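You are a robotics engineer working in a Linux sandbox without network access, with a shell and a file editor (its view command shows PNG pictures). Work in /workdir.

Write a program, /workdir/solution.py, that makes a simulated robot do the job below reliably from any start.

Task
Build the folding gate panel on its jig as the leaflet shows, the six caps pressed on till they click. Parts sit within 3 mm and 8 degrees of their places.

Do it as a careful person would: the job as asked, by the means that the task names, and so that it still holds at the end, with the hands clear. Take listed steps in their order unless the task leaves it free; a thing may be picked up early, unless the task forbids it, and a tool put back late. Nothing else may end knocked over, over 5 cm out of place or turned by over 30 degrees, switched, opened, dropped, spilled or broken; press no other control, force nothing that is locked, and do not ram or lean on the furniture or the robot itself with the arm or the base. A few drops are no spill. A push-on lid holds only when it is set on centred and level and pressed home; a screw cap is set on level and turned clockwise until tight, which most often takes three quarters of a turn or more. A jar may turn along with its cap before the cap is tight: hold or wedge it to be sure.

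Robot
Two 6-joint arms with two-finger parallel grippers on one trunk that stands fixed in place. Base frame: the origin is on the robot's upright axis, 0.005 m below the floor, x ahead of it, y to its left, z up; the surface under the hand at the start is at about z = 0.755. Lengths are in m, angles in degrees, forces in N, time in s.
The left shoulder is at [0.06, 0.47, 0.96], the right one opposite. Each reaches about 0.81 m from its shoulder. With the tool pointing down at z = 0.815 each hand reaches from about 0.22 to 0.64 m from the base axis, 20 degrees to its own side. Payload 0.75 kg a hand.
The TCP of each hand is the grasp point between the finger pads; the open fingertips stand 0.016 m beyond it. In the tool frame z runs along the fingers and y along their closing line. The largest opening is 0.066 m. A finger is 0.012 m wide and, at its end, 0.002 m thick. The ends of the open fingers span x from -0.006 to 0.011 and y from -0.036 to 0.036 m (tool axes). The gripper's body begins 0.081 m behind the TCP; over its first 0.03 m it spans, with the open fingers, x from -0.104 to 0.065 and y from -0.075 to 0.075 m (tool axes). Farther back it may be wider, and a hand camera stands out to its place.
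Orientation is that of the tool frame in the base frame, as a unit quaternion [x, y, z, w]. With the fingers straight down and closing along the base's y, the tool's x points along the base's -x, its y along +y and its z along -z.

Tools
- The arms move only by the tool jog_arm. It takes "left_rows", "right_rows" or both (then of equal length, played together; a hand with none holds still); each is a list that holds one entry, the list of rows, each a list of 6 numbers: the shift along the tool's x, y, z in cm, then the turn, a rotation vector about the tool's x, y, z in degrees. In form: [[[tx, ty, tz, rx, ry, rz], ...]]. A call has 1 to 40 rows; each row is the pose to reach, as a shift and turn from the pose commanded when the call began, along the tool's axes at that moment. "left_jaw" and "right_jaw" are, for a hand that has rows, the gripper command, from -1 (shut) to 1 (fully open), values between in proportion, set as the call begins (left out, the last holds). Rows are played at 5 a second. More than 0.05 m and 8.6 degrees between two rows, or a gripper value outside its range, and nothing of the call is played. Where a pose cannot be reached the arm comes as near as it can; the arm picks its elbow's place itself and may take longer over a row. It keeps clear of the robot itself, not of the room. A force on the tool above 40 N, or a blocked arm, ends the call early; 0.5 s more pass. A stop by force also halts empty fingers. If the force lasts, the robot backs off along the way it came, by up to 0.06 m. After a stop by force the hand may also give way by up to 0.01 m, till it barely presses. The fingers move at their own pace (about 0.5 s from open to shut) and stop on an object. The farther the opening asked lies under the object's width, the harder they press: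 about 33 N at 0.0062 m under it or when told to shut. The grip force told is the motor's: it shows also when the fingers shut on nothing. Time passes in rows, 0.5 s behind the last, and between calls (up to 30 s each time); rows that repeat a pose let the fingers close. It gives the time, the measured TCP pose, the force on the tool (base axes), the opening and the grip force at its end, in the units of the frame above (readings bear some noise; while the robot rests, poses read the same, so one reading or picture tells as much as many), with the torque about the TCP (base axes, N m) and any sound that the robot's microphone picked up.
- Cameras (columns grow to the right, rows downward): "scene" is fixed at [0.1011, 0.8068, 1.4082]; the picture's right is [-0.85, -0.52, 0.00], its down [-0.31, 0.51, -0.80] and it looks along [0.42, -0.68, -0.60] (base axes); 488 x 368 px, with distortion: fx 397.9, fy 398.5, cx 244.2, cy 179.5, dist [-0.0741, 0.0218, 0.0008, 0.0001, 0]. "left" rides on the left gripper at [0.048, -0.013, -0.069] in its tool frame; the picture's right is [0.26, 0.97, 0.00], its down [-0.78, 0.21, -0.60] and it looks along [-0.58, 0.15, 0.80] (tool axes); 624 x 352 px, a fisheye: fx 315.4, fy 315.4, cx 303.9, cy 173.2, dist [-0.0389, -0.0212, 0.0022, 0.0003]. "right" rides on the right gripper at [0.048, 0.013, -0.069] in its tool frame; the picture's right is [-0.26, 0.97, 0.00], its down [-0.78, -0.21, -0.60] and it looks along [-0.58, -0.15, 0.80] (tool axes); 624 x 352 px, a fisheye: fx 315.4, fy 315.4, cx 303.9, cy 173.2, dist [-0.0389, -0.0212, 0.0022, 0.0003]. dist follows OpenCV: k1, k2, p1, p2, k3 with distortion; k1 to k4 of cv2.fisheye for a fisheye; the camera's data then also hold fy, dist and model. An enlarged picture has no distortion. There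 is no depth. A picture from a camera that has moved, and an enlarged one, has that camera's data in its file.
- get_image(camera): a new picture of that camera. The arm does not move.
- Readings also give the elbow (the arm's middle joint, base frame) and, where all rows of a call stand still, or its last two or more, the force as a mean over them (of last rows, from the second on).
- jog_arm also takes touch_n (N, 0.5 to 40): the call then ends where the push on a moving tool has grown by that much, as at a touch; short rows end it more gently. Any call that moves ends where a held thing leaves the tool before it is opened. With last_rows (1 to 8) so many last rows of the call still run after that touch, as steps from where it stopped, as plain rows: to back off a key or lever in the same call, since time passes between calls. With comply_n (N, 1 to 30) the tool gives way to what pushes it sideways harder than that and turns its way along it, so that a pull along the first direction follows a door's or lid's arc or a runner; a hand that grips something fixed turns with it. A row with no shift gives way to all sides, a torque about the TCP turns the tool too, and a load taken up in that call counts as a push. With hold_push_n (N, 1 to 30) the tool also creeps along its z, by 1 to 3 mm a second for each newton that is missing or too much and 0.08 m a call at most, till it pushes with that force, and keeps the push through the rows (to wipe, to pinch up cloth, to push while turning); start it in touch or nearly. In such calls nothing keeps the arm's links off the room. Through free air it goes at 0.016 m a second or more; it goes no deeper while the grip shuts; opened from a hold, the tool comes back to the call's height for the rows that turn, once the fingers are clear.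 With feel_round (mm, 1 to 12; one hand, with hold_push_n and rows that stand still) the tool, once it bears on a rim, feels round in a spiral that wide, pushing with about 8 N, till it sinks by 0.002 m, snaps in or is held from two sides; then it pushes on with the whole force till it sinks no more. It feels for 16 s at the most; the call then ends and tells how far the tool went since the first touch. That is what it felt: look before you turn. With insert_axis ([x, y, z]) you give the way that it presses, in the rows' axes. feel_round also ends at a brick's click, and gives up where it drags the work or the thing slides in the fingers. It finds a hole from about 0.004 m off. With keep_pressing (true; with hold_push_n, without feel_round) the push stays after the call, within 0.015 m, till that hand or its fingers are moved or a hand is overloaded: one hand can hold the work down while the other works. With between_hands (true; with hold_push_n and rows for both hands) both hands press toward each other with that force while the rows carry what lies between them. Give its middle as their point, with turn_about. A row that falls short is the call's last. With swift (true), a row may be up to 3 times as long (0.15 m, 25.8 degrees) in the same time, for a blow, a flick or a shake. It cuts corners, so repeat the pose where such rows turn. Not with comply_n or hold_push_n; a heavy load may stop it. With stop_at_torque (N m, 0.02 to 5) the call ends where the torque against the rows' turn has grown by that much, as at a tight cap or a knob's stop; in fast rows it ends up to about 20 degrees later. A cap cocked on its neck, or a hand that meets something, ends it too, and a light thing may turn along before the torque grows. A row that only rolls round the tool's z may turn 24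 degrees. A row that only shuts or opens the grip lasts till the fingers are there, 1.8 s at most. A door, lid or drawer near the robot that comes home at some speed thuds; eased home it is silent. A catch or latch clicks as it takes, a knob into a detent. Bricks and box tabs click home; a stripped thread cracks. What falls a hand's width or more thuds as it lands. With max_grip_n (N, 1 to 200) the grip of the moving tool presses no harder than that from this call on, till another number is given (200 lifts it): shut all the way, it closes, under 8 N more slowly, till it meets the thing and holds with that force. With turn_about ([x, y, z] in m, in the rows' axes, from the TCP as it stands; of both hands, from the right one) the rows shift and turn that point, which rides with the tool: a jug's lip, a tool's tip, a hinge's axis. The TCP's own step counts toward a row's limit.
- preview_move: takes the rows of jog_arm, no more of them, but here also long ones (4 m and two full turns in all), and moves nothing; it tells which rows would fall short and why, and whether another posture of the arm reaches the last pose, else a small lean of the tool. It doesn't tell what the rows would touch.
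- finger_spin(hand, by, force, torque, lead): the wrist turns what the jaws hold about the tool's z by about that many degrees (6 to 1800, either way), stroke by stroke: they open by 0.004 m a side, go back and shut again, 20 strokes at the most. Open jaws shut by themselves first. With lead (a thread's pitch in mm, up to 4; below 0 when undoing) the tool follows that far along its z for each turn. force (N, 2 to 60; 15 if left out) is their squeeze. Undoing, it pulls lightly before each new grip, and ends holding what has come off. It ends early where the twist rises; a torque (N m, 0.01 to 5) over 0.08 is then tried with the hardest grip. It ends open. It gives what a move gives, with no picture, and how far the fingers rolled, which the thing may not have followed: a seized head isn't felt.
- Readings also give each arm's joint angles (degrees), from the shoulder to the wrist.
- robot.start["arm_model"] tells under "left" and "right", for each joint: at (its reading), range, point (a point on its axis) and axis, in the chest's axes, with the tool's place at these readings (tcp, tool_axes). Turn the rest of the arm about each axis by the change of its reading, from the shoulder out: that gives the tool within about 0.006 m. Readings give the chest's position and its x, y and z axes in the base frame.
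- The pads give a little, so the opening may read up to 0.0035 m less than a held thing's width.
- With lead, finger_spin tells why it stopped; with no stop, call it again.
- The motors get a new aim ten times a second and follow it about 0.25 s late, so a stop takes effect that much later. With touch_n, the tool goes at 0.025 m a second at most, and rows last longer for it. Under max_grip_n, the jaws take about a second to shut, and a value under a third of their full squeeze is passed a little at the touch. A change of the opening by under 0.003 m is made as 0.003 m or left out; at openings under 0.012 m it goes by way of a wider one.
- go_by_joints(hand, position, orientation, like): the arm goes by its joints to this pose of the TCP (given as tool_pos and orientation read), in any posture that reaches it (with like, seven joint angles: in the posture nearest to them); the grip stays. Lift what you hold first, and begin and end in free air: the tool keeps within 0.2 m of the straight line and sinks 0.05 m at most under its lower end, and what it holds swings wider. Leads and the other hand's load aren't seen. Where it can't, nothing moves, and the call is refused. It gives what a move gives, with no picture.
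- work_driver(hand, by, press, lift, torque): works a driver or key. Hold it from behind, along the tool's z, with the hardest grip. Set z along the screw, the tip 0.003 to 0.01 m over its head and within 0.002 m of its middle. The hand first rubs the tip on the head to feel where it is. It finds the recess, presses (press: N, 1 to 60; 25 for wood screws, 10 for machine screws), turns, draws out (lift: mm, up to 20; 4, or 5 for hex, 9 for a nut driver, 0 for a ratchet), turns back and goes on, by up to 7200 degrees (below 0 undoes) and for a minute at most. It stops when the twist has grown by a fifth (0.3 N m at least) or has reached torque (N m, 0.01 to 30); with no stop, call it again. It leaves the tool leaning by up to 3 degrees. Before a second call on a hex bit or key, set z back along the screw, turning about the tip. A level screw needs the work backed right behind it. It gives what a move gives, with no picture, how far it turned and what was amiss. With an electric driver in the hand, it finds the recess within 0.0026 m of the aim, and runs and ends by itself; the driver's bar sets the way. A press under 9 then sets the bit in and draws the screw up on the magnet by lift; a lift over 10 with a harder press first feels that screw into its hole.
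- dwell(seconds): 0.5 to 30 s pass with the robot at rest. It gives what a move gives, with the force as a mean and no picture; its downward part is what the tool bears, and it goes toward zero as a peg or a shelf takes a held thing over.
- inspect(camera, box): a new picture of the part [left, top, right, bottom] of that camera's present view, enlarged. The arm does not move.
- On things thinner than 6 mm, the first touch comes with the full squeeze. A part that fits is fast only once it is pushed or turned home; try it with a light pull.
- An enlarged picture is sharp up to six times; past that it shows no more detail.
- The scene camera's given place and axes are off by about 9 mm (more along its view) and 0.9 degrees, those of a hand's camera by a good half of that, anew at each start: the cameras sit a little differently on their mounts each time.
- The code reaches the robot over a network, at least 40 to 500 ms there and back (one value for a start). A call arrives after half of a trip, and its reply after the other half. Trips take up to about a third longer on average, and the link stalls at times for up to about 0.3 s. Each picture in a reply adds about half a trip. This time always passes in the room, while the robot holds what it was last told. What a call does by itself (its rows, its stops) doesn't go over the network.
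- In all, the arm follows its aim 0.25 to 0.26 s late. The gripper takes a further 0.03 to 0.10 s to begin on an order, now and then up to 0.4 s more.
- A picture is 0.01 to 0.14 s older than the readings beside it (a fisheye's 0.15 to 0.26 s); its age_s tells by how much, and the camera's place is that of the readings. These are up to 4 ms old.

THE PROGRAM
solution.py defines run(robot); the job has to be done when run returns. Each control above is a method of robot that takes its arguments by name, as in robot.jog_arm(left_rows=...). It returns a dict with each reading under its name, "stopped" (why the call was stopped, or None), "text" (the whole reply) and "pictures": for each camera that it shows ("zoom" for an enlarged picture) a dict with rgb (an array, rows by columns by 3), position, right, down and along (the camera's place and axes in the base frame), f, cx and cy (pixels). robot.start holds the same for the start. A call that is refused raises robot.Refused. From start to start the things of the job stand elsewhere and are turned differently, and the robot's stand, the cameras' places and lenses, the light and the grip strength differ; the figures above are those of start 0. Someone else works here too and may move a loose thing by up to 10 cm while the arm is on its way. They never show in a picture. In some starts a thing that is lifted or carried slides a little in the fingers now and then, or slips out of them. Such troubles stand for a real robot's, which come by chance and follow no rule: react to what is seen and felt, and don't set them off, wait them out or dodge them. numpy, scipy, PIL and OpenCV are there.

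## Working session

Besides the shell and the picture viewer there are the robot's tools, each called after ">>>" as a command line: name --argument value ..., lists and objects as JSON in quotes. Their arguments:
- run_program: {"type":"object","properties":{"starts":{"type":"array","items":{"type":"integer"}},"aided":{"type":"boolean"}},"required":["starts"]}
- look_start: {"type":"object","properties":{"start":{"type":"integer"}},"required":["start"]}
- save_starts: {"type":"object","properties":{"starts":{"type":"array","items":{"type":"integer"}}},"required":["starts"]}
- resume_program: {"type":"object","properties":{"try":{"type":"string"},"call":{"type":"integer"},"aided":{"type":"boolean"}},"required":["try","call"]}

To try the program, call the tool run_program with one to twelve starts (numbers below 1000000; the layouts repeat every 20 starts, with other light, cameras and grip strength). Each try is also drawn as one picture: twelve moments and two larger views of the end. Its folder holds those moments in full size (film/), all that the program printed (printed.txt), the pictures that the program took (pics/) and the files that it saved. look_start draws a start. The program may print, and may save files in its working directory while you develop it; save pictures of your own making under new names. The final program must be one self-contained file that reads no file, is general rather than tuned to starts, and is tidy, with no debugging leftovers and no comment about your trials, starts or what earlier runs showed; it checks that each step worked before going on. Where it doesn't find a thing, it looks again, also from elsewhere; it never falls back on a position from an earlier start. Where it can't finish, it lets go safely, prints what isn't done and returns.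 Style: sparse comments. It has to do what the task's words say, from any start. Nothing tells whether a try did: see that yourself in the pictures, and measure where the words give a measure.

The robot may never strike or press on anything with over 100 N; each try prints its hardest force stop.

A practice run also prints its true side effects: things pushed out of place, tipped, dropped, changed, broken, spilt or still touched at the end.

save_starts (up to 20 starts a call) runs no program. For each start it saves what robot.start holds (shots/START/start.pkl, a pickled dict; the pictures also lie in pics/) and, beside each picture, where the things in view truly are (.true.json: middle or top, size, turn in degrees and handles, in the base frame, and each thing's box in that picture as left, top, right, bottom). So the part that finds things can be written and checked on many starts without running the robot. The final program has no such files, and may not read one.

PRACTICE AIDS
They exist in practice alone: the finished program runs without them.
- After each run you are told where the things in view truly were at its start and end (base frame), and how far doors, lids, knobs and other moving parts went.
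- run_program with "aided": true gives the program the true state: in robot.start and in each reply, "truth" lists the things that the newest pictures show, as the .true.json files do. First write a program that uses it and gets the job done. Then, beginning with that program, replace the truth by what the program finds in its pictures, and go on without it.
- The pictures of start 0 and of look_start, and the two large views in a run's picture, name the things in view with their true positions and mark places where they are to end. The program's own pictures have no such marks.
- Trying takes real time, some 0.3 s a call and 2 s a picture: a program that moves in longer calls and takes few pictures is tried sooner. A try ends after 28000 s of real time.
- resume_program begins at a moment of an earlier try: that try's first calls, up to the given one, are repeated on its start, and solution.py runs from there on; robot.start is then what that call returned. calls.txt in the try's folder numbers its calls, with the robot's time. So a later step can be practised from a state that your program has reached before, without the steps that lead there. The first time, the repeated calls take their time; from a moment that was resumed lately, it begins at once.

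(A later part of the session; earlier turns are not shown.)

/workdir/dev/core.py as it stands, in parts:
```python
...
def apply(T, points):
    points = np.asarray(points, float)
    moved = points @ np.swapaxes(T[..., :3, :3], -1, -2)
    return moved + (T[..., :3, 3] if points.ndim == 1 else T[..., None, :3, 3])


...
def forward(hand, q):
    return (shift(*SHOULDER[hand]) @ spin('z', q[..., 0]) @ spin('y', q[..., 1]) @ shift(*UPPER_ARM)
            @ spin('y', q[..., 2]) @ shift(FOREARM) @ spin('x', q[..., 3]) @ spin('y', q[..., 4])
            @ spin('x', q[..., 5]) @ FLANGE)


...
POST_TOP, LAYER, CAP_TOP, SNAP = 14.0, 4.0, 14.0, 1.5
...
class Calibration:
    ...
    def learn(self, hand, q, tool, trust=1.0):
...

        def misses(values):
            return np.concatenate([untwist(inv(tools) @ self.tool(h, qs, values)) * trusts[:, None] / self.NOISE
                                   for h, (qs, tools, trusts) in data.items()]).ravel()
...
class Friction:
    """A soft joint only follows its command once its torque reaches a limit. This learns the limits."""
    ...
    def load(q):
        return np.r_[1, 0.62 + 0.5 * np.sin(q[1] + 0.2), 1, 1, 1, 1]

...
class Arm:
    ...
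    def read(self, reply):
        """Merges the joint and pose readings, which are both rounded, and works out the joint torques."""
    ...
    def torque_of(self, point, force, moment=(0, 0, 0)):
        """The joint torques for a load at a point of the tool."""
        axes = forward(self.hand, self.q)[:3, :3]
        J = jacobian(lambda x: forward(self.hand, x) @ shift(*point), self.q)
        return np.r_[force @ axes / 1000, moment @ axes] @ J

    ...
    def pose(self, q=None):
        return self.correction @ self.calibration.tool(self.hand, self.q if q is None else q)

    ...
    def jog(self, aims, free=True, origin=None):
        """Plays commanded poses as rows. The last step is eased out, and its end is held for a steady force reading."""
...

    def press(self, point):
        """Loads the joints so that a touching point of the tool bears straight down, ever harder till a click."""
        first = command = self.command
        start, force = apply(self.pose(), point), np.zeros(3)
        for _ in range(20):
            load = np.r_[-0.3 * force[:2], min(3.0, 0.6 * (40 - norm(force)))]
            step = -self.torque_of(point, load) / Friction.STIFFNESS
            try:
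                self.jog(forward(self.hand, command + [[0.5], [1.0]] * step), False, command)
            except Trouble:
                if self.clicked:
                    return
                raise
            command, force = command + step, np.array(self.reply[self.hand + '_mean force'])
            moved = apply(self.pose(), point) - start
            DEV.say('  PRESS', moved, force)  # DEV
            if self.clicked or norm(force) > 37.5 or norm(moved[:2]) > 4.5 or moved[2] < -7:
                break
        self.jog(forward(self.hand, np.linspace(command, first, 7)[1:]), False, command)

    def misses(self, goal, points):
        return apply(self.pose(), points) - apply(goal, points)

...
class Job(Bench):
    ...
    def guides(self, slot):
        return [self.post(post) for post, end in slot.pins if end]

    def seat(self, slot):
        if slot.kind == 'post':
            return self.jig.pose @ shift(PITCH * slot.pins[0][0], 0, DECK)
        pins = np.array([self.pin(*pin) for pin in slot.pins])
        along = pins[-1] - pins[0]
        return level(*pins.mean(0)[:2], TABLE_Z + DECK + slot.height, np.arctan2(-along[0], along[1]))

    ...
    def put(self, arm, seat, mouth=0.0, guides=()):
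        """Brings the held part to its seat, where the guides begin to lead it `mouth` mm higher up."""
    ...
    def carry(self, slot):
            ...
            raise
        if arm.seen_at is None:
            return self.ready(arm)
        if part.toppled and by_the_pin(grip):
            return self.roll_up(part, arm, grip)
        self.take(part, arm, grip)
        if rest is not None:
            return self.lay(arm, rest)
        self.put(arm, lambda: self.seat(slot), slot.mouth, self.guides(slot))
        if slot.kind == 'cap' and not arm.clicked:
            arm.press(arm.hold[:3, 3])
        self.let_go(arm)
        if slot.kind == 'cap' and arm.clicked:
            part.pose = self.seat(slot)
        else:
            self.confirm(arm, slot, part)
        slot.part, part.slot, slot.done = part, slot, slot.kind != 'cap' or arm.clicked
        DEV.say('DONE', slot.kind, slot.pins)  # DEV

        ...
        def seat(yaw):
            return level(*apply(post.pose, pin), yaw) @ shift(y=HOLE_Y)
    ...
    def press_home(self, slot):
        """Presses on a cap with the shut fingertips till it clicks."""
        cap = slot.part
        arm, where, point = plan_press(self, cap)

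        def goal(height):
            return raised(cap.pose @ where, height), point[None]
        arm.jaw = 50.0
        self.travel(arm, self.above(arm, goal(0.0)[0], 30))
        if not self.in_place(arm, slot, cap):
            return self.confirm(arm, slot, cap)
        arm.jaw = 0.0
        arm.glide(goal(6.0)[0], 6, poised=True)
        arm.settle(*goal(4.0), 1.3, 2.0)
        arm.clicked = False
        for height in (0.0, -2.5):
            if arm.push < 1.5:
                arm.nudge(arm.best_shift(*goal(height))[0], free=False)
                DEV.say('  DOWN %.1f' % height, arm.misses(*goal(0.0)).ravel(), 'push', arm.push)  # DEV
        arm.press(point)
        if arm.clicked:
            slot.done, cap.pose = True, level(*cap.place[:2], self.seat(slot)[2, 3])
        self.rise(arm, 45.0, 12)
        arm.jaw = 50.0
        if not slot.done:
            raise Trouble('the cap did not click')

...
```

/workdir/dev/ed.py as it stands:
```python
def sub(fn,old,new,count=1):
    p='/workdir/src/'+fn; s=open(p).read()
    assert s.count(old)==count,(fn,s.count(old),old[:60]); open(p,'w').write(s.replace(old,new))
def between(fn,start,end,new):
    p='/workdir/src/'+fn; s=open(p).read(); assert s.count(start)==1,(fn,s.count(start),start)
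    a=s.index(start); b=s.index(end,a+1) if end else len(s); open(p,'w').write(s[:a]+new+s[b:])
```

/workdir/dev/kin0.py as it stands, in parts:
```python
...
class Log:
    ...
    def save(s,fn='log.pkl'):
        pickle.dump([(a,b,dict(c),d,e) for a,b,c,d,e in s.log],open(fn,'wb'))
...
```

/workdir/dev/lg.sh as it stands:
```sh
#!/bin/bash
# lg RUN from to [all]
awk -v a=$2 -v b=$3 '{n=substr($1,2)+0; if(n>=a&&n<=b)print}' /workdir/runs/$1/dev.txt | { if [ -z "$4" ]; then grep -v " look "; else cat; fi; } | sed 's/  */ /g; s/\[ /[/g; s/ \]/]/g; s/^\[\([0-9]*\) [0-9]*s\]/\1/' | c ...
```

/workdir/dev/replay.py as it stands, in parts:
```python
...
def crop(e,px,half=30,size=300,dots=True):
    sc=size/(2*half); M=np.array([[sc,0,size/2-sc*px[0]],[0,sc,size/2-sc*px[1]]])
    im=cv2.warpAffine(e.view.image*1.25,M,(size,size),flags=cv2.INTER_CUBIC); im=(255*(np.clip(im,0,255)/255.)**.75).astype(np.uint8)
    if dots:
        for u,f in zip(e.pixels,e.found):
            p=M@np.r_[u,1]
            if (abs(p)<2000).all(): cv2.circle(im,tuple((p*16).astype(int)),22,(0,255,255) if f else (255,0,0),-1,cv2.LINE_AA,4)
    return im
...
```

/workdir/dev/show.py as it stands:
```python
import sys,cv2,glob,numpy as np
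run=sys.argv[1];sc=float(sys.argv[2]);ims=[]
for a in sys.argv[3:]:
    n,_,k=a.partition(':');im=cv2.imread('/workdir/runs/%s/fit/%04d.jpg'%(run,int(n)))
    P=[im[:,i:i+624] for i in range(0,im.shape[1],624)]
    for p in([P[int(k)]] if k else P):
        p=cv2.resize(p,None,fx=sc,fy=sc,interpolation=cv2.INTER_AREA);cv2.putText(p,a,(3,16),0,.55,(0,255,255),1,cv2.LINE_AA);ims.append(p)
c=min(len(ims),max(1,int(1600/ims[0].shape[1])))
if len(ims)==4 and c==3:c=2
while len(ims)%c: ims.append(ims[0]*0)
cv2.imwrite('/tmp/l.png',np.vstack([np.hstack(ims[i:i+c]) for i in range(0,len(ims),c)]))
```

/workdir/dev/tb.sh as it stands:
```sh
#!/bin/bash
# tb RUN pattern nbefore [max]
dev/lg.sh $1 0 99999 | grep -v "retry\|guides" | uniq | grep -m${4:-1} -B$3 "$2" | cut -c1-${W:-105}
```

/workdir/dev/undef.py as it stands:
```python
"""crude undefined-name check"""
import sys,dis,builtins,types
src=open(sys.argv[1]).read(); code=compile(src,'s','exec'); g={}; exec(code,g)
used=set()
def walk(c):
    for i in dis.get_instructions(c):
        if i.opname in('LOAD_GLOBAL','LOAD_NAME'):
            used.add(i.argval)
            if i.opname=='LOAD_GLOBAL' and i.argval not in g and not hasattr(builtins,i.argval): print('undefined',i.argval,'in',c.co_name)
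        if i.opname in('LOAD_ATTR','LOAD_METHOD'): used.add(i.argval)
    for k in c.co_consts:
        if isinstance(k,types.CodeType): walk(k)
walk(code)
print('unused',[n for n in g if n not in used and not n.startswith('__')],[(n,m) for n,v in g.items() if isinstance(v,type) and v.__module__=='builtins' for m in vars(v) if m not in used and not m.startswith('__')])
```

>>> run_program --starts '[25,36,5006,11,13,8,2,15]' --aided true

```text
start 25: the program ran to its end; ended at 1584 s after 874 calls; force stops 0; side effects: none; picture: runs/031_start25/film.png
truly, at the start (base frame, m): gate jig middle [0.602, -0.58, 0.77], turned -65.0 degrees; gate post middle [0.815, -0.37, 0.786], turned -132.0 degrees; gate post middle [0.846, -0.334, 0.786], turned -132.0 degrees; gate post middle [0.878, -0.299, 0.786], turned -132.0 degrees; riveted slat middle [0.434, -0.763, 0.786], turned -133.0 degrees; plain slat middle [0.462, -0.733, 0.783], turned -133.0 degrees; riveted slat middle [0.378, -0.824, 0.786], turned -133.0 degrees; plain slat middle [0.406, -0.793, 0.783], turned -133.0 degrees; brass spacer middle [0.707, -0.355, 0.782], turned -132.0 degrees; brass spacer middle [0.752, -0.395, 0.782], turned -132.0 degrees; brass spacer middle [0.797, -0.435, 0.782], turned -132.0 degrees; brass spacer middle [0.842, -0.475, 0.782], turned -132.0 degrees; press cap middle [0.262, -0.809, 0.778], turned 18.0 degrees; press cap middle [0.294, -0.822, 0.778], turned -43.0 degrees; press cap middle [0.244, -0.764, 0.767], turned 93.0 degrees; press cap middle [0.356, -0.879, 0.778], turned -43.0 degrees
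truly, at the end (base frame, m): gate jig middle [0.602, -0.58, 0.77], turned -65.0 degrees; gate post middle [0.656, -0.693, 0.789], turned -65.0 degrees; gate post middle [0.602, -0.58, 0.789], turned -65.0 degrees; gate post middle [0.549, -0.467, 0.789], turned -65.0 degrees; riveted slat middle [0.629, -0.637, 0.793], turned 79.0 degrees; plain slat middle [0.629, -0.637, 0.794], turned 152.0 degrees; riveted slat middle [0.576, -0.523, 0.793], turned 79.0 degrees; plain slat middle [0.575, -0.523, 0.794], turned -28.0 degrees; brass spacer middle [0.472, -0.503, 0.794], turned -103.0 degrees; press cap middle [0.579, -0.729, 0.803], turned 105.0 degrees; press cap middle [0.733, -0.656, 0.803], turned 67.0 degrees; press cap middle [0.678, -0.543, 0.803], turned -87.0 degrees; press cap middle [0.626, -0.43, 0.803], turned 28.0 degrees; press cap middle [0.525, -0.616, 0.803], turned 127.0 degrees; press cap middle [0.473, -0.503, 0.803], turned 28.0 degrees
Trying again: the plain slat slipped out.
The panel is built and all six caps have clicked.
real 5710 s cpu 55 s

start 36: the program ran to its end; ended at 1400 s after 894 calls; force stops 1, the hardest at 41 N; side effects: none; picture: runs/031_start36/film.png
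truly, at the start (base frame, m): gate jig middle [0.616, -0.686, 0.77], turned -126.0 degrees; gate post middle [0.77, -0.429, 0.786], turned -127.0 degrees; gate post middle [0.799, -0.391, 0.786], turned -127.0 degrees; gate post middle [0.828, -0.352, 0.786], turned -127.0 degrees; riveted slat middle [0.453, -0.875, 0.785], turned -126.0 degrees; plain slat middle [0.477, -0.842, 0.782], turned -126.0 degrees; riveted slat middle [0.405, -0.941, 0.785], turned -126.0 degrees; plain slat middle [0.429, -0.908, 0.782], turned -126.0 degrees; brass spacer middle [0.662, -0.422, 0.781], turned -127.0 degrees; brass spacer middle [0.71, -0.458, 0.781], turned -127.0 degrees; brass spacer middle [0.758, -0.495, 0.781], turned -127.0 degrees; brass spacer middle [0.805, -0.531, 0.781], turned -127.0 degrees; press cap middle [0.287, -0.925, 0.777], turned -36.0 degrees; press cap middle [0.334, -0.933, 0.777], turned 149.0 degrees; press cap middle [0.355, -0.974, 0.777], turned -36.0 degrees; press cap middle [0.399, -0.981, 0.777], turned 10.0 degrees
truly, at the end (base frame, m): gate jig middle [0.616, -0.686, 0.77], turned -126.0 degrees; gate post middle [0.69, -0.585, 0.789], turned -126.0 degrees; gate post middle [0.616, -0.686, 0.789], turned -126.0 degrees; gate post middle [0.542, -0.787, 0.789], turned -126.0 degrees; riveted slat middle [0.579, -0.737, 0.792], turned -163.0 degrees; plain slat middle [0.579, -0.737, 0.793], turned -90.0 degrees; riveted slat middle [0.654, -0.636, 0.792], turned -163.0 degrees; plain slat middle [0.653, -0.635, 0.793], turned -90.0 degrees; brass spacer middle [0.758, -0.635, 0.789], turned 163.0 degrees; brass spacer middle [0.473, -0.736, 0.789], turned 144.0 degrees; brass spacer middle [0.61, -0.837, 0.793], turned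 -176.0 degrees; brass spacer middle [0.621, -0.535, 0.793], turned 157.0 degrees; press cap middle [0.759, -0.635, 0.803], turned 63.0 degrees; press cap middle [0.621, -0.535, 0.803], turned 175.0 degrees; press cap middle [0.473, -0.736, 0.803], turned -57.0 degrees
Trying again: the post is not where it should be.
Trying again: stopped in row 4 (right hand): the force on the tool passed its limit at 41 N (the readings are from after the stop).
The panel is built and all six caps have clicked.
real 5767 s cpu 78 s

start 5006: the program ran to its end; ended at 1152 s after 646 calls; force stops 0; side effects: none; picture: runs/031_start5006/film.png
truly, at the start (base frame, m): gate jig middle [0.611, -0.652, 0.77], turned -125.0 degrees; gate post middle [0.821, -0.39, 0.786], turned -150.0 degrees; gate post middle [0.862, -0.365, 0.786], turned -150.0 degrees; gate post middle [0.904, -0.341, 0.786], turned -150.0 degrees; riveted slat middle [0.462, -0.835, 0.786], turned -128.0 degrees; plain slat middle [0.488, -0.803, 0.783], turned -128.0 degrees; riveted slat middle [0.412, -0.9, 0.786], turned -128.0 degrees; plain slat middle [0.437, -0.867, 0.783], turned -128.0 degrees; brass spacer middle [0.723, -0.342, 0.782], turned -150.0 degrees; brass spacer middle [0.754, -0.394, 0.782], turned -150.0 degrees; brass spacer middle [0.784, -0.446, 0.782], turned -150.0 degrees; press cap middle [0.295, -0.88, 0.778], turned -38.0 degrees; press cap middle [0.328, -0.905, 0.778], turned -38.0 degrees; press cap middle [0.361, -0.931, 0.778], turned -38.0 degrees; press cap middle [0.394, -0.957, 0.778], turned -38.0 degrees; press cap middle [0.425, -1.001, 0.778], turned 19.0 degrees
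truly, at the end (base frame, m): gate jig middle [0.611, -0.652, 0.77], turned -125.0 degrees; gate post middle [0.683, -0.55, 0.789], turned -125.0 degrees; gate post middle [0.611, -0.652, 0.789], turned -125.0 degrees; gate post middle [0.538, -0.754, 0.789], turned -125.0 degrees; riveted slat middle [0.575, -0.704, 0.793], turned -162.0 degrees; plain slat middle [0.503, -0.769, 0.765], turned -125.0 degrees; riveted slat middle [0.646, -0.601, 0.793], turned -161.0 degrees; plain slat middle [0.647, -0.601, 0.794], turned -89.0 degrees; brass spacer middle [0.753, -0.599, 0.79], turned -164.0 degrees; brass spacer middle [0.469, -0.705, 0.79], turned 131.0 degrees; press cap middle [0.295, -0.88, 0.778], turned -38.0 degrees; press cap middle [0.328, -0.906, 0.778], turned -38.0 degrees; press cap middle [0.361, -0.931, 0.778], turned -38.0 degrees
Trying again: the plain slat slipped out.
Trying again: no spare plain slat is to be seen.
Trying again: no arm can bring a plain slat to its place.
Giving up: a plain slat could not be fitted.
Not fitted: 1 x plain slat, 2 x spacer, 6 x cap
real 3322 s cpu 98 s

start 11: the program ran to its end; ended at 1527 s after 932 calls; force stops 0; side effects: none; picture: runs/031_start11/film.png
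truly, at the start (base frame, m): gate jig middle [0.525, 0.083, 0.768], turned -78.0 degrees; gate post middle [0.447, 0.348, 0.784], turned -79.0 degrees; gate post middle [0.438, 0.395, 0.784], turned -79.0 degrees; gate post middle [0.429, 0.442, 0.784], turned -79.0 degrees; riveted slat middle [0.557, -0.165, 0.783], turned -78.0 degrees; plain slat middle [0.549, -0.125, 0.78], turned -78.0 degrees; riveted slat middle [0.575, -0.245, 0.783], turned -78.0 degrees; plain slat middle [0.566, -0.205, 0.78], turned -78.0 degrees; brass spacer middle [0.37, 0.272, 0.779], turned -79.0 degrees; brass spacer middle [0.429, 0.284, 0.779], turned -79.0 degrees; brass spacer middle [0.488, 0.295, 0.779], turned -79.0 degrees; brass spacer middle [0.547, 0.306, 0.779], turned -79.0 degrees; press cap middle [0.484, -0.322, 0.775], turned 12.0 degrees; press cap middle [0.525, -0.313, 0.775], turned 12.0 degrees; press cap middle [0.572, -0.324, 0.775], turned 61.0 degrees; press cap middle [0.616, -0.3, 0.775], turned -148.0 degrees
truly, at the end (base frame, m): gate jig middle [0.525, 0.082, 0.768], turned -78.0 degrees; gate post middle [0.498, 0.204, 0.787], turned 102.0 degrees; gate post middle [0.524, 0.082, 0.787], turned 102.0 degrees; gate post middle [0.552, -0.039, 0.787], turned 102.0 degrees; riveted slat middle [0.512, 0.143, 0.79], turned -114.0 degrees; plain slat middle [0.512, 0.143, 0.791], turned -41.0 degrees; riveted slat middle [0.538, 0.021, 0.79], turned -114.0 degrees; plain slat middle [0.538, 0.021, 0.791], turned -42.0 degrees; brass spacer middle [0.468, -0.057, 0.787], turned 140.0 degrees; brass spacer middle [0.634, -0.021, 0.791], turned 143.0 degrees; brass spacer middle [0.581, 0.222, 0.787], turned -101.0 degrees; brass spacer middle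 [0.415, 0.186, 0.791], turned -119.0 degrees; press cap middle [0.581, 0.222, 0.8], turned 93.0 degrees; press cap middle [0.468, -0.057, 0.8], turned 49.0 degrees; press cap middle [0.607, 0.1, 0.8], turned 112.0 degrees; press cap middle [0.415, 0.186, 0.8], turned -107.0 degrees
Trying again: the cap is not where it should be.
The panel is built and all six caps have clicked.
real 5955 s cpu 125 s

start 13: the program ran to its end; ended at 1769 s after 903 calls; force stops 0; side effects: none; picture: runs/031_start13/film.png
truly, at the start (base frame, m): gate jig middle [0.53, 0.03, 0.753], turned -83.0 degrees; gate post middle [0.499, 0.329, 0.769], turned -69.0 degrees; gate post middle [0.482, 0.374, 0.769], turned -69.0 degrees; gate post middle [0.465, 0.419, 0.769], turned -69.0 degrees; riveted slat middle [0.54, -0.219, 0.769], turned -83.0 degrees; plain slat middle [0.535, -0.179, 0.766], turned -83.0 degrees; riveted slat middle [0.549, -0.301, 0.769], turned -83.0 degrees; plain slat middle [0.545, -0.26, 0.766], turned -83.0 degrees; brass spacer middle [0.437, 0.241, 0.765], turned -69.0 degrees; brass spacer middle [0.493, 0.262, 0.765], turned -69.0 degrees; brass spacer middle [0.549, 0.284, 0.765], turned -69.0 degrees; brass spacer middle [0.605, 0.305, 0.765], turned -69.0 degrees; press cap middle [0.455, -0.346, 0.761], turned 17.0 degrees; press cap middle [0.499, -0.339, 0.761], turned -104.0 degrees; press cap middle [0.535, -0.359, 0.761], turned 7.0 degrees; press cap middle [0.626, -0.329, 0.761], turned 156.0 degrees
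truly, at the end (base frame, m): gate jig middle [0.53, 0.03, 0.753], turned -83.0 degrees; gate post middle [0.53, 0.031, 0.772], turned -83.0 degrees; gate post middle [0.515, 0.154, 0.772], turned 97.0 degrees; gate post middle [0.545, -0.094, 0.772], turned -83.0 degrees; riveted slat middle [0.523, 0.092, 0.776], turned 61.0 degrees; plain slat middle [0.522, 0.092, 0.777], turned -47.0 degrees; riveted slat middle [0.537, -0.031, 0.776], turned 60.0 degrees; plain slat middle [0.538, -0.031, 0.777], turned -47.0 degrees; brass spacer middle [0.6, 0.165, 0.773], turned -25.0 degrees; brass spacer middle [0.461, -0.104, 0.773], turned -61.0 degrees; press cap middle [0.6, 0.165, 0.786], turned 46.0 degrees; press cap middle [0.461, -0.104, 0.786], turned -73.0 degrees; press cap middle [0.614, 0.041, 0.786], turned 36.0 degrees; press cap middle [0.446, 0.02, 0.786], turned 131.0 degrees; gate post board middle [0.493, 0.344, 0.754], turned -69.0 degrees; gate slat board middle [0.546, -0.27, 0.753], turned -83.0 degrees
Trying again: the cap is not where it should be.
The panel is built and all six caps have clicked.
real 6519 s cpu 110 s

start 8: the program ran to its end; ended at 1351 s after 820 calls; force stops 0; side effects: none; picture: runs/031_start8/film.png
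truly, at the start (base frame, m): gate jig middle [0.412, 0.003, 0.762], turned -87.0 degrees; gate post middle [0.34, 0.319, 0.778], turned -89.0 degrees; gate post middle [0.339, 0.367, 0.778], turned -89.0 degrees; gate post middle [0.339, 0.415, 0.778], turned -89.0 degrees; riveted slat middle [0.405, -0.247, 0.778], turned -87.0 degrees; plain slat middle [0.403, -0.206, 0.775], turned -87.0 degrees; riveted slat middle [0.409, -0.328, 0.778], turned -87.0 degrees; plain slat middle [0.407, -0.287, 0.775], turned -87.0 degrees; brass spacer middle [0.251, 0.257, 0.774], turned -89.0 degrees; brass spacer middle [0.311, 0.258, 0.774], turned -89.0 degrees; brass spacer middle [0.371, 0.259, 0.774], turned -89.0 degrees; brass spacer middle [0.431, 0.26, 0.774], turned -89.0 degrees; press cap middle [0.315, -0.364, 0.77], turned -164.0 degrees; press cap middle [0.349, -0.388, 0.77], turned 3.0 degrees; press cap middle [0.275, -0.401, 0.76], turned -88.0 degrees; press cap middle [0.426, -0.371, 0.77], turned -125.0 degrees
truly, at the end (base frame, m): gate jig middle [0.412, 0.003, 0.762], turned -87.0 degrees; gate post middle [0.406, 0.128, 0.781], turned 93.0 degrees; gate post middle [0.419, -0.121, 0.781], turned -87.0 degrees; gate post middle [0.413, 0.004, 0.781], turned 93.0 degrees; riveted slat middle [0.415, -0.058, 0.785], turned 56.0 degrees; plain slat middle [0.416, -0.059, 0.786], turned 130.0 degrees; riveted slat middle [0.409, 0.065, 0.785], turned -123.0 degrees; plain slat middle [0.409, 0.066, 0.786], turned 129.0 degrees; brass spacer middle [0.503, -0.117, 0.786], turned -90.0 degrees; brass spacer middle [0.321, 0.124, 0.786], turned -67.0 degrees; brass spacer middle [0.491, 0.132, 0.782], turned -168.0 degrees; brass spacer middle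 [0.334, -0.126, 0.782], turned 128.0 degrees; press cap middle [0.328, -0.001, 0.795], turned -174.0 degrees; press cap middle [0.497, 0.008, 0.795], turned -83.0 degrees; press cap middle [0.334, -0.126, 0.795], turned -166.0 degrees; press cap middle [0.321, 0.124, 0.795], turned -4.0 degrees
Trying again: the cap lies another way round.
The panel is built and all six caps have clicked.
real 5220 s cpu 97 s

start 2: the program ran to its end; ended at 1450 s after 918 calls; force stops 0; side effects: none; picture: runs/031_start2/film.png
truly, at the start (base frame, m): gate jig middle [0.493, -0.083, 0.763], turned 168.0 degrees; gate post middle [0.536, 0.216, 0.779], turned -97.0 degrees; gate post middle [0.542, 0.263, 0.779], turned -97.0 degrees; gate post middle [0.548, 0.311, 0.779], turned -97.0 degrees; riveted slat middle [0.464, -0.348, 0.779], turned -105.0 degrees; plain slat middle [0.475, -0.309, 0.776], turned -105.0 degrees; riveted slat middle [0.442, -0.427, 0.779], turned -105.0 degrees; plain slat middle [0.453, -0.388, 0.776], turned -105.0 degrees; brass spacer middle [0.44, 0.167, 0.775], turned -97.0 degrees; brass spacer middle [0.499, 0.16, 0.775], turned -97.0 degrees; brass spacer middle [0.559, 0.152, 0.775], turned -97.0 degrees; press cap middle [0.326, -0.453, 0.771], turned -15.0 degrees; press cap middle [0.367, -0.45, 0.771], turned -75.0 degrees; press cap middle [0.407, -0.475, 0.771], turned -15.0 degrees; press cap middle [0.448, -0.487, 0.771], turned -15.0 degrees; press cap middle [0.501, -0.483, 0.771], turned 126.0 degrees
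truly, at the end (base frame, m): gate jig middle [0.493, -0.083, 0.763], turned 168.0 degrees; gate post middle [0.615, -0.11, 0.782], turned 167.0 degrees; gate post middle [0.494, -0.083, 0.782], turned 168.0 degrees; gate post middle [0.372, -0.055, 0.782], turned 168.0 degrees; riveted slat middle [0.432, -0.069, 0.786], turned 131.0 degrees; plain slat middle [0.432, -0.069, 0.787], turned -156.0 degrees; riveted slat middle [0.555, -0.097, 0.786], turned 131.0 degrees; plain slat middle [0.554, -0.097, 0.787], turned -156.0 degrees; brass spacer middle [0.634, -0.027, 0.787], turned -61.0 degrees; brass spacer middle [0.39, 0.028, 0.783], turned -97.0 degrees; brass spacer middle [0.354, -0.138, 0.787], turned -147.0 degrees; press cap middle [0.633, -0.027, 0.796], turned -96.0 degrees; press cap middle [0.596, -0.193, 0.796], turned -147.0 degrees; press cap middle [0.354, -0.138, 0.796], turned -26.0 degrees; gate slat board middle [0.451, -0.397, 0.763], turned -105.0 degrees; gate post board middle [0.538, 0.231, 0.764], turned -97.0 degrees
The panel is built and all six caps have clicked.
real 5519 s cpu 103 s

start 15: the program ran to its end; ended at 1705 s after 842 calls; force stops 0; side effects: none; picture: runs/031_start15/film.png
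truly, at the start (base frame, m): gate jig middle [0.516, -0.039, 0.753], turned 14.0 degrees; gate post middle [0.573, 0.286, 0.769], turned -77.0 degrees; gate post middle [0.562, 0.333, 0.769], turned -77.0 degrees; gate post middle [0.551, 0.38, 0.769], turned -77.0 degrees; riveted slat middle [0.527, -0.273, 0.768], turned -89.0 degrees; plain slat middle [0.526, -0.232, 0.765], turned -89.0 degrees; riveted slat middle [0.528, -0.355, 0.768], turned -89.0 degrees; plain slat middle [0.527, -0.314, 0.765], turned -89.0 degrees; brass spacer middle [0.499, 0.207, 0.764], turned -77.0 degrees; brass spacer middle [0.557, 0.221, 0.764], turned -77.0 degrees; brass spacer middle [0.616, 0.235, 0.764], turned -77.0 degrees; brass spacer middle [0.674, 0.248, 0.764], turned -77.0 degrees; press cap middle [0.389, -0.282, 0.749], turned 64.0 degrees; press cap middle [0.465, -0.388, 0.76], turned 4.0 degrees; press cap middle [0.5, -0.429, 0.76], turned 123.0 degrees; press cap middle [0.55, -0.41, 0.76], turned 1.0 degrees
truly, at the end (base frame, m): gate jig middle [0.517, -0.038, 0.753], turned 14.0 degrees; gate post middle [0.639, -0.007, 0.772], turned -166.0 degrees; gate post middle [0.396, -0.068, 0.772], turned -166.0 degrees; gate post middle [0.517, -0.037, 0.772], turned -166.0 degrees; riveted slat middle [0.578, -0.022, 0.775], turned -22.0 degrees; plain slat middle [0.579, -0.022, 0.776], turned -130.0 degrees; riveted slat middle [0.457, -0.053, 0.775], turned 158.0 degrees; plain slat middle [0.457, -0.052, 0.776], turned -130.0 degrees; brass spacer middle [0.66, -0.089, 0.772], turned -140.0 degrees; brass spacer middle [0.376, 0.015, 0.772], turned -115.0 degrees; brass spacer middle [0.618, 0.075, 0.776], turned -44.0 degrees; brass spacer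 middle [0.417, -0.15, 0.776], turned -79.0 degrees; press cap middle [0.417, -0.15, 0.785], turned 44.0 degrees; press cap middle [0.66, -0.089, 0.785], turned -40.0 degrees; press cap middle [0.497, 0.045, 0.785], turned 110.0 degrees; press cap middle [0.538, -0.12, 0.785], turned 37.0 degrees
Trying again: the post slipped out.
The panel is built and all six caps have clicked.
real 6619 s cpu 65 s
```

```bash
cd /workdir; dev/tb.sh 031_start5006 "slipped" 7 1; W=110 dev/lg.sh 031_start5006 0 9999 | tail -22 | uniq | head; ls runs/031_start5006/fit | tail -3; grep -h "DRAG\|PLAN shift" runs/031_start{25,36}/dev.txt | cut -c1-130; python - <<'E'
from PIL import Image
im=Image.open('runs/031_start5006/film.png'); print(im.size)
w,h=im.size; im.crop((0,int(h*.56),w,h)).save('/tmp/l.png')
E
```

```text
491 DONE plain slat ((0, 1), (1, -1))
491 PLAN plain slat right tilt 10 off 26 cost 8.7 
495 part 0.94 0.73/296 w 50.3 [0.41 -0.09 0. 0. 0. -0.12]
498 part 0.96 0.85/364 w 28.2 [0.29 0.21 0. 0. 0. 0.05]
503 TAKE miss [-0.04 0.09 -0.61] push -0.75 lift 0.0
507 load 0.97 0.83/318 w 15.3 [0.05 0.39 0.24 0.13 0.04 -0.05]
509 STOPPED stopped in row 3 (right hand): the held thing left the tool; the commanded pose is now the me
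510 TROUBLE the plain slat slipped out
503 TAKE miss [-0.04 0.09 -0.61] push -0.75 lift 0.0
507 load 0.97 0.83/318 w 15.3 [0.05 0.39 0.24 0.13 0.04 -0.05]
509 STOPPED stopped in row 3 (right hand): the held thing left the tool; the commanded pose is now the measure
510 TROUBLE the plain slat slipped out
586 TROUBLE no spare plain slat is to be seen
645 TROUBLE no arm can bring a plain slat to its place
0639.jpg
0642.jpg
0645.jpg
[540 993s] PLAN shift 13.28 [  8.53 -34.1   -0.22] peg [ 79.81 -38.33] r 779.91 722.79
[550 1018s]   DRAG [ 0.24 -6.48  0.02] 11.2
[551 1020s]   DRAG [-0.77 -0.79  0.87] 11.5
[519 831s] PLAN shift 2.47 [ 10.1  -35.48  -0.29] peg [78.74 23.52] r 767.97 699.75
[527 849s]   DRAG [ 0.08 -5.25  1.1 ] 11.3
[528 850s]   DRAG [-0.21 -4.28  0.91] 11.3
(1280, 1000)
```

```bash
cd /workdir && dev/tb.sh 031_start36 TROUBLE 16 2; cat > dev/digest.py <<'E'
"""per-run digest of near misses: python dev/digest.py PREFIX"""
import sys,glob,re,collections
for d in sorted(glob.glob('/workdir/runs/%s*'%sys.argv[1])):
    seg=[];out=[]
    L=open(d+'/dev.txt').read().split('\n')
    idx=[i for i,l in enumerate(L) if ' PLAN ' in l]+[len(L)-1]
    for a,b in zip(idx,idx[1:]):
        S=L[a:b]; n=lambda p:sum(p in l for l in S)
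        t=lambda l:int(re.match(r'\[\d+ (\d+)s',l).group(1))
        dt=t(S[-1])-t(S[0]); w=L[a].split()
        flags=['take%d'%n('TAKE miss')]*(n('TAKE miss')>1)+['ins%d'%n('SETTLED')]*(n('SETTLED')>1)+['slide%d'%n('SLIDE')]*(n('SLIDE')>0)+['conf%d'%n(' PUT ')]*(n(' PUT ')>1)+['trouble']*(n('TROUBLE')>0)+['jig']*(n('] jig ')+n('  jig ')>0)+['%ds'%dt]*(dt>150)+['FINGERTIP']*(w[3]=='press')
        if flags: out.append('%s %s:%s'%(w[0][1:],w[3],'+'.join(flags)))
    print(d.split('/')[-1],len(idx)-1,'|',', '.join(out))
E
python dev/digest.py 030; python dev/digest.py 031
```

```text
38 TAKE miss [0.8 0.4 -0.65] push 0.23 lift 0.0
42 load 0.92 0.74/214 w 15.2 [-0.52 0.24 0.29 0.15 1.08 -0.18]
46 load 0.86 0.71/215 w 15.2 [0.45 0.42 -0.09 -0.37 -0.4 0.02]
49 load 0.93 0.72/212 w 15.2 [0.08 0.06 0.14 0.01 -0.18 0.05]
51 SETTLED [0.11 0.8 -0.12 -0.62 -0.16 -0.28] play 0.35
52 DOWN 5.0 [0.69 -0.09 -1.73 -0.11 -1.13 -0.91] push -0.05
53 DOWN 1.0 [0.24 0.2 2.4 -0.04 -0.15 1.79] push -2.02
54 DOWN 1.0 [0.36 0.1 2.54 0.15 -0.18 1.77] push -3.22
56 load 0.87 0.72/211 w 15.2 [-0.04 -0.14 -0.18 0.15 -0.22 0.06]
56 SEEN [0.26 0.1 -3.36 0.1 -0.11 -3.5]
57 DOWN -0.5 [0.05 0.2 3.73 -0.19 -0.11 3.15] push -4.72
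58 DOWN -0.5 [0.08 0.16 3.73 -0.17 -0.17 3.14] push -4.76
63 PUT 0.89 0.68/260 col 1.00 [-0.36 0.55 -0.44 0.55]
63 DONE post ((1, 0),)
63 PLAN post right tilt 45 off 85pin cost 16.22 rest [31.25 33.33 14.5 2.75]
68 part 0.00 0.02/140 w 50.3 [-0. 0. 0. 0. 0. -0.]
68 TROUBLE the post is not where it should be
--
802 DOWN 7.5 [0.14 -0.91 -0.66] push 0.15
803 DOWN 2.5 [0.43 -0.67 0.89] push 0.07
805 load 0.94 0.90/96 w 14.4 [-0.08 -0.09 0.03 -0.27 0.01 0.]
805 SEEN [0.41 -0.56 -5.44]
806 DOWN 1.0 [1.23 -0.9 2.1] push -0.49
807 DOWN 1.0 [1.16 -0.94 2.22] push 1.5
808 PRESS [0.04 -0.1 -0.35] [-6.45 2.08 9.55]
809 PRESS [0.04 0.06 -0.73] [0.36 -0.64 13.08]
810 PRESS [-0.57 0.02 -1.28] [-1.24 0.02 17.51]
811 PRESS [-0.93 0.41 -2.72] [5.39 -2.28 19.37]
812 PRESS [-0.98 0.62 -3.63] [1.04 -0.84 21.88]
813 PRESS [-0.94 0.51 -4.18] [4.95 -0.57 26.64]
814 PRESS [-1.14 0.75 -4.46] [-0.37 0.1 30.31]
815 PRESS [-1.16 0.87 -4.71] [1.43 -0.84 33.61]
816 PRESS [-1.16 0.96 -5.06] [-0.9 -1.57 37.23]
817 STOPPED stopped in row 4 (right hand): the force on the tool passed its limit at 41 N (the readings a
818 TROUBLE stopped in row 4 (right hand): the force on the tool passed its limit at 41 N (the readings a
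030_start20 24 | 33 post:slide1, 172 spacer:jig, 247 riveted:jig, 684 cap:ins2+trouble+jig, 742 cap:ins3, 848 cap:trouble+jig, 862 cap:jig
030_start22 25 | 23 post:jig, 54 post:conf3+jig, 93 post:trouble, 140 post:ins2+slide3, 194 post:trouble, 219 post:ins2+slide3, 299 spacer:ins2, 528 plain:jig, 680 cap:jig, 796 press:FINGERTIP
030_start24 20 | 89 post:slide1+jig, 163 post:trouble, 184 post:slide1, 289 riveted:jig, 369 plain:jig
030_start25 12 | 83 plain:ins3, 185 plain:ins2, 448 plain:trouble
030_start3 6 | 40 post:trouble, 86 post:ins3+slide6, 162 post:ins2+slide3, 247 post:ins6
030_start35 35 | 30 post:slide1, 175 spacer:take3+trouble, 202 spacer:take3+trouble, 235 spacer:take3+trouble, 328 spacer:take3+trouble, 357 spacer:take3+trouble, 383 spacer:take3+trouble, 414 spacer:take3+trouble, 436 spacer:take3+trouble, 472 spacer:take3+trouble, 493 spacer:take3+trouble, 518 spacer:take3+trouble, 547 spacer:take3+trouble, 575 spacer:take3+trouble, 807 plain:take2, 1049 cap:jig, 1162 cap:jig
030_start37 27 | 31 post:trouble, 61 post:trouble, 106 post:slide2, 153 post:trouble, 197 post:ins2, 441 riveted:jig, 698 cap:ins3, 765 cap:ins2, 892 cap:trouble, 895 cap:trouble, 904 cap:jig, 930 cap:jig
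030_start9 20 | 127 post:slide1, 162 spacer:ins2, 204 spacer:ins2, 277 riveted:ins2, 411 plain:jig, 555 cap:ins4+jig, 671 cap:jig, 704 cap:take2+jig
031_start11 25 | 56 post:slide3, 136 post:slide1, 388 plain:jig, 501 spacer:ins2, 735 cap:jig, 879 cap:trouble
031_start13 24 | 202 spacer:ins2, 246 riveted:jig, 389 plain:jig, 684 cap:ins2, 854 cap:trouble
031_start15 21 | 65 post:trouble, 122 post:ins2, 440 spacer:ins2, 557 cap:ins4+jig, 632 cap:ins2+jig, 682 cap:ins2+jig, 728 cap:ins2
031_start2 22 | 122 post:ins3+slide6, 206 post:ins2+slide2, 330 spacer:ins2, 474 plain:take2, 530 plain:jig, 636 spacer:ins2, 690 cap:take2+jig
031_start25 22 | 21 plain:ins2, 112 plain:trouble+jig, 134 plain:ins2+jig, 181 post:conf3, 225 plain:ins2, 386 riveted:ins2+jig, 560 spacer:ins4, 765 cap:jig
031_start36 25 | 63 post:trouble, 131 riveted:ins2, 210 post:slide3, 362 riveted:jig, 439 plain:jig, 474 spacer:ins2, 537 spacer:ins2, 694 press:FINGERTIP, 776 cap:ins2+trouble, 880 press:FINGERTIP
031_start5006 12 | 85 riveted:ins2, 139 post:ins2+slide3, 198 riveted:ins2, 253 post:conf3, 417 riveted:jig, 491 plain:trouble+269s
031_start8 23 | 56 post:slide2, 368 plain:jig, 513 cap:ins2, 561 cap:ins2, 607 cap:jig, 712 cap:trouble, 769 cap:ins2
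```

```bash
cd /workdir && W=90 dev/lg.sh 031_start36 672 722 | grep -v "retry\|load\|guides" ; echo; W=90 dev/lg.sh 031_start36 818 999 | grep -v "retry\|load\|guides"| tail -32; python dev/show.py 031_start5006 0.62 507:0 517 645:0 && echo ok
```

```text
673 SETTLED [0.62 -0.08 0.14] play 0.59
674 DOWN 7.5 [1.56 -0.09 1.75] push 0.17
675 DOWN 2.5 [3.41 -1.59 5.81] push 0.28
676 DOWN 2.5 [-0.21 -0.75 1.35] push -2.59
678 SEEN [-0.18 -0.65 -5.16]
679 DOWN 1.0 [0.16 -0.85 1.3] push 1.9
680 DOWN 1.0 [0.15 -0.89 1.42] push 1.57
681 PRESS [0.14 -0.06 -0.89] [-10.33 8.24 9.1]
682 PRESS [-0.18 0.01 -1.99] [2.79 -2.41 13.61]
683 PRESS [-1.2 0.14 -3.46] [0.15 -0.71 16.92]
684 PRESS [-1.98 0.29 -5.25] [-0.14 0.06 20.15]
685 PRESS [-1.86 0.05 -6.06] [10.89 -9.48 24.38]
686 PRESS [-1.73 -0.09 -6.21] [2.28 -0.94 27.92]
687 PRESS [-2.16 -0.16 -6.43] [-7.4 6.56 30.54]
688 PRESS [-2.35 -0.68 -7.03] [5.96 -4.72 34.6]
694 PUT 0.91 0.89/104 col 0.91 [-0.52 -0.17]
694 DONE cap ((-1, -1),)
694 PLAN press right tilt 27 cost 0.7
697 PUT 0.91 0.88/108 col 0.90 [0.24 -0.46]
700 DOWN 0.0 [1.11 0.14 0.85] push 0.15
701 DOWN -2.5 [0.89 0.18 0.97] push 1.44
702 PRESS [0.02 -0.58 -0.89] [-10.87 8.53 8.49]
703 PRESS [-0.44 0.15 -2.08] [1.67 -1.04 15.1]
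704 PRESS [-0.96 0.12 -2.37] [-0.05 0.18 17.89]
705 PRESS [-1.08 0.47 -2.81] [0.53 -0.09 21.7]
706 PRESS [-1.42 0.55 -3.03] [6.27 -4.94 26.29]
707 PRESS [-1.14 0.19 -3.12] [8.57 -6.7 30.48]
708 PRESS [-1.1 0.08 -3.33] [3.48 -2.09 33.17]
709 SOUND heard snap
709 PRESS [-0.77 -0.49 -4.21] [5.9 -4.44 37.28]
711 PLAN cap right tilt 27 off 3 cost 6.1 
714 part 1.00 0.98/91 w 50.3 [-0.62 0.17 0. 0. 0. 0.]
717 part 0.93 0.89/132 w 28.5 [-0.1 -0.42 0. 0. 0. 0.]
720 TAKE miss [-0.35 -0.64 -0.21] push -2.02 lift 0.0

828 DOWN 0.1 [1.54 -1.19 1.74] push 1.17
833 part 0.94 0.93/108 w 50.3 [-0.13 -1.57 0. 0. 0. 0.]
833 PLAN cap right tilt 27 off 3 cost 1.1 
838 part 0.88 0.83/93 w 50.3 [-0.12 -0.31 0. 0. 0. 0.]
841 part 0.84 0.78/135 w 28.5 [0.08 -0.1 0. 0. 0. 0.]
843 TAKE miss [0.18 -0.43 0.51] push -0.15 lift 0.0
859 SETTLED [-0.05 -0.7 -0.52] play 0.15
860 DOWN 7.5 [0.05 -0.33 0.52] push 0.54
861 DOWN 2.5 [0.37 -0.49 0.86] push 0.21
863 SEEN [0.28 -0.73 -5.52]
864 DOWN 1.0 [0.5 -0.75 0.44] push -1.02
865 PRESS [-0.08 -0.15 -0.73] [2.19 -2.68 8.32]
866 PRESS [-0.21 -0.23 -1.04] [-0.62 -0.03 11.41]
867 PRESS [-0.27 -0.35 -1.53] [4.23 -4.93 15.76]
868 PRESS [-0.72 -0.32 -2.81] [-1.83 2.97 16.74]
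869 PRESS [-1.34 -0.5 -4.15] [3.31 -1.49 18.57]
870 PRESS [-1.63 -0.53 -5.45] [0.64 1.76 21.28]
871 PRESS [-1.66 -0.62 -5.7] [7.81 -6.38 24.71]
872 PRESS [-1.61 -0.64 -5.95] [0.77 1.26 28.22]
873 PRESS [-1.78 -0.76 -6.35] [0.75 -0.05 32.74]
874 PRESS [-1.76 -0.84 -7.21] [2.59 -2.33 37.36]
880 PUT 0.91 0.83/101 col 0.86 [-0.75 0.36]
880 DONE cap ((-1, 1),)
880 PLAN press right tilt 20 cost 0.4
883 PUT 0.92 0.85/106 col 0.80 [-0.73 0.54]
886 DOWN 0.0 [0.22 -0.39 0.42] push -0.05
887 DOWN -2.5 [0.62 -0.55 0.01] push 4.44
888 PRESS [0.48 -0.07 -0.64] [-2.99 2.23 11.14]
889 PRESS [-0.16 -0.47 -1.12] [2.85 -2.78 16.92]
890 PRESS [-0.95 -0.56 -1.85] [-0.39 0.38 20.08]
891 SOUND heard snap
891 PRESS [-0.45 -0.38 -2.63] [4.91 -4.18 23.98]
ok
```

View /tmp/l.png

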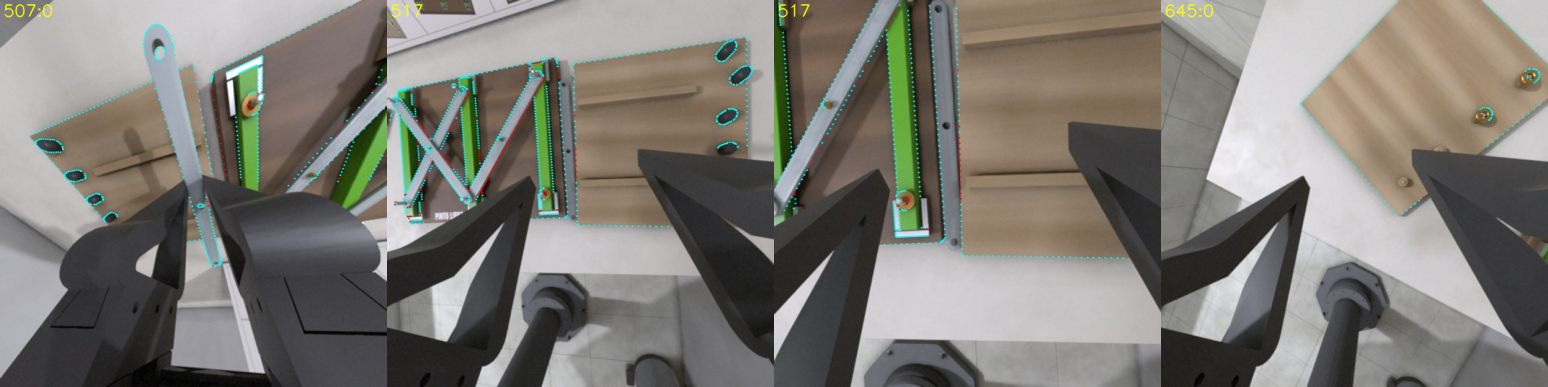

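```bash
cd /workdir && python - <<'E'
import glob,re,numpy as np
for d in sorted(glob.glob('runs/03*')):
    L=open(d+'/dev.txt').read().split('\n'); out=[]; mode=''
    for i,l in enumerate(L):
        if ' PLAN ' in l: mode='T' if 'press' in l else ''
        if 'PRESS' in l and 'PRESS' not in L[i+1] and not ('SOUND' in L[i+1] and 'PRESS' in L[i+2]):
            v=np.array(re.findall(r'-?\d+\.\d*',l.split('PRESS')[1]),float)
            out.append('%s%.0f/%.1f%s'%(mode,v[5],v[2],'' if 'snap' in L[i-1] else '!'))
    print(d[5:],*out)
E
python - <<'E'
import sys; sys.path.insert(0,'/workdir/dev')
from replay import *
for r,c in(('031_start36',685),('031_start25',800),('030_start20',720),('031_start2',880)):
    L,E=DEV.load(r)
    print(r,max(x[2].get('right_grip_force',0) for x in (L[i] for i in range(c-30,c))))
E
```

```text
030_start20 13/-1.9 10/-1.2 35/-2.6! 17/-1.7 22/-3.8 15/-1.2 14/-1.4
030_start22 16/-1.4 12/-0.8 38/-3.6! T26/-1.9 12/-1.0 19/-4.4 16/-1.0
030_start24 20/-2.3 16/-1.5 17/-1.3 18/-2.1 19/-1.7 20/-1.4
030_start25
030_start3
030_start35 16/-1.3 24/-1.9 20/-1.6 19/-1.8 15/-1.1 17/-1.0
030_start37 18/-3.3 22/-1.8 20/-3.4 19/-1.4 23/-1.3 17/-1.2
030_start9 27/-3.8 20/-1.2 13/-1.6 20/-1.9 18/-1.4 22/-1.2
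031_start11 21/-3.4 17/-2.3 18/-1.3 17/-1.6 21/-2.8 20/-1.3
031_start13 22/-3.0 23/-3.5 19/-1.3 16/-3.3 19/-1.2 17/-1.0
031_start15 22/-1.3 22/-3.1 24/-1.9 12/-0.9 20/-1.2 15/-1.4
031_start2 16/-1.2 22/-1.3 18/-1.1 21/-1.5 18/-1.2 22/-1.1
031_start25 17/-2.0 15/-2.5 16/-1.9 17/-2.0 16/-2.8 15/-1.4
031_start36 12/-2.1 25/-4.3 35/-7.0! T37/-4.2 13/-1.8 10/-1.1 37/-5.1! 37/-7.2! T24/-2.6
031_start5006
031_start8 18/-3.0 18/-4.0 21/-1.9 25/-4.1 13/-1.1 16/-1.3
031_start36 23.3
031_start25 33.7
030_start20 24.4
031_start2 33.6
```

```bash
cd /workdir && cat > /tmp/e.py <<'E'
import sys; sys.path.insert(0,'/workdir/dev')
from ed import *
between('c_arm.py','    def press(self, point):','    def misses(','''    def press(self, point, limit, deepest):
        """Makes a touching point of the tool bear straight down, ever harder till a click. Tells how far it sank."""
        first = command = self.command
        start, force = apply(self.pose(), point), np.zeros(3)
        for _ in range(20):
            load = np.r_[-0.3 * force[:2], min(limit / 11, 0.6 * (limit + 2.5 - norm(force)))]
            step = -self.torque_of(point, load) / Friction.STIFFNESS
            try:
                self.jog(forward(self.hand, command + [[0.5], [1.0]] * step), False, command)
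            except Trouble:
                if self.clicked:
                    return SNAP
                raise
            command, force = command + step, np.array(self.reply[self.hand + '_mean force'])
            moved = apply(self.pose(), point) - start
            DEV.say('  PRESS', moved, force)  # DEV
            if self.clicked or norm(force) > limit or norm(moved[:2]) > 4.5 or -moved[2] > deepest:
                break
        self.jog(forward(self.hand, np.linspace(command, first, 7)[1:]), False, command)
        return -moved[2]

''')
sub('f_task.py','''        self.put(arm, lambda: self.seat(slot), slot.mouth, self.guides(slot))
        if slot.kind == 'cap' and not arm.clicked:
            arm.press(arm.hold[:3, 3])
''','''        for _ in range(3):
            self.put(arm, lambda: self.seat(slot), slot.mouth, self.guides(slot))
            # A cap that binds is set on anew. One that slides up between the fingers is left to the fingertips.
            if slot.kind != 'cap' or arm.clicked or arm.press(arm.hold[:3, 3], 31, 4.5) > 3.3 or arm.clicked:
                break
''')
sub('f_task.py','''        arm.press(point)
''','''        arm.press(point, 37.5 if slot.failures < 2 else 48, 7)
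''')
E
python /tmp/e.py; python dev/build.py dev && python dev/undef.py dev/core.py
```

```text
unused ['run'] []
```

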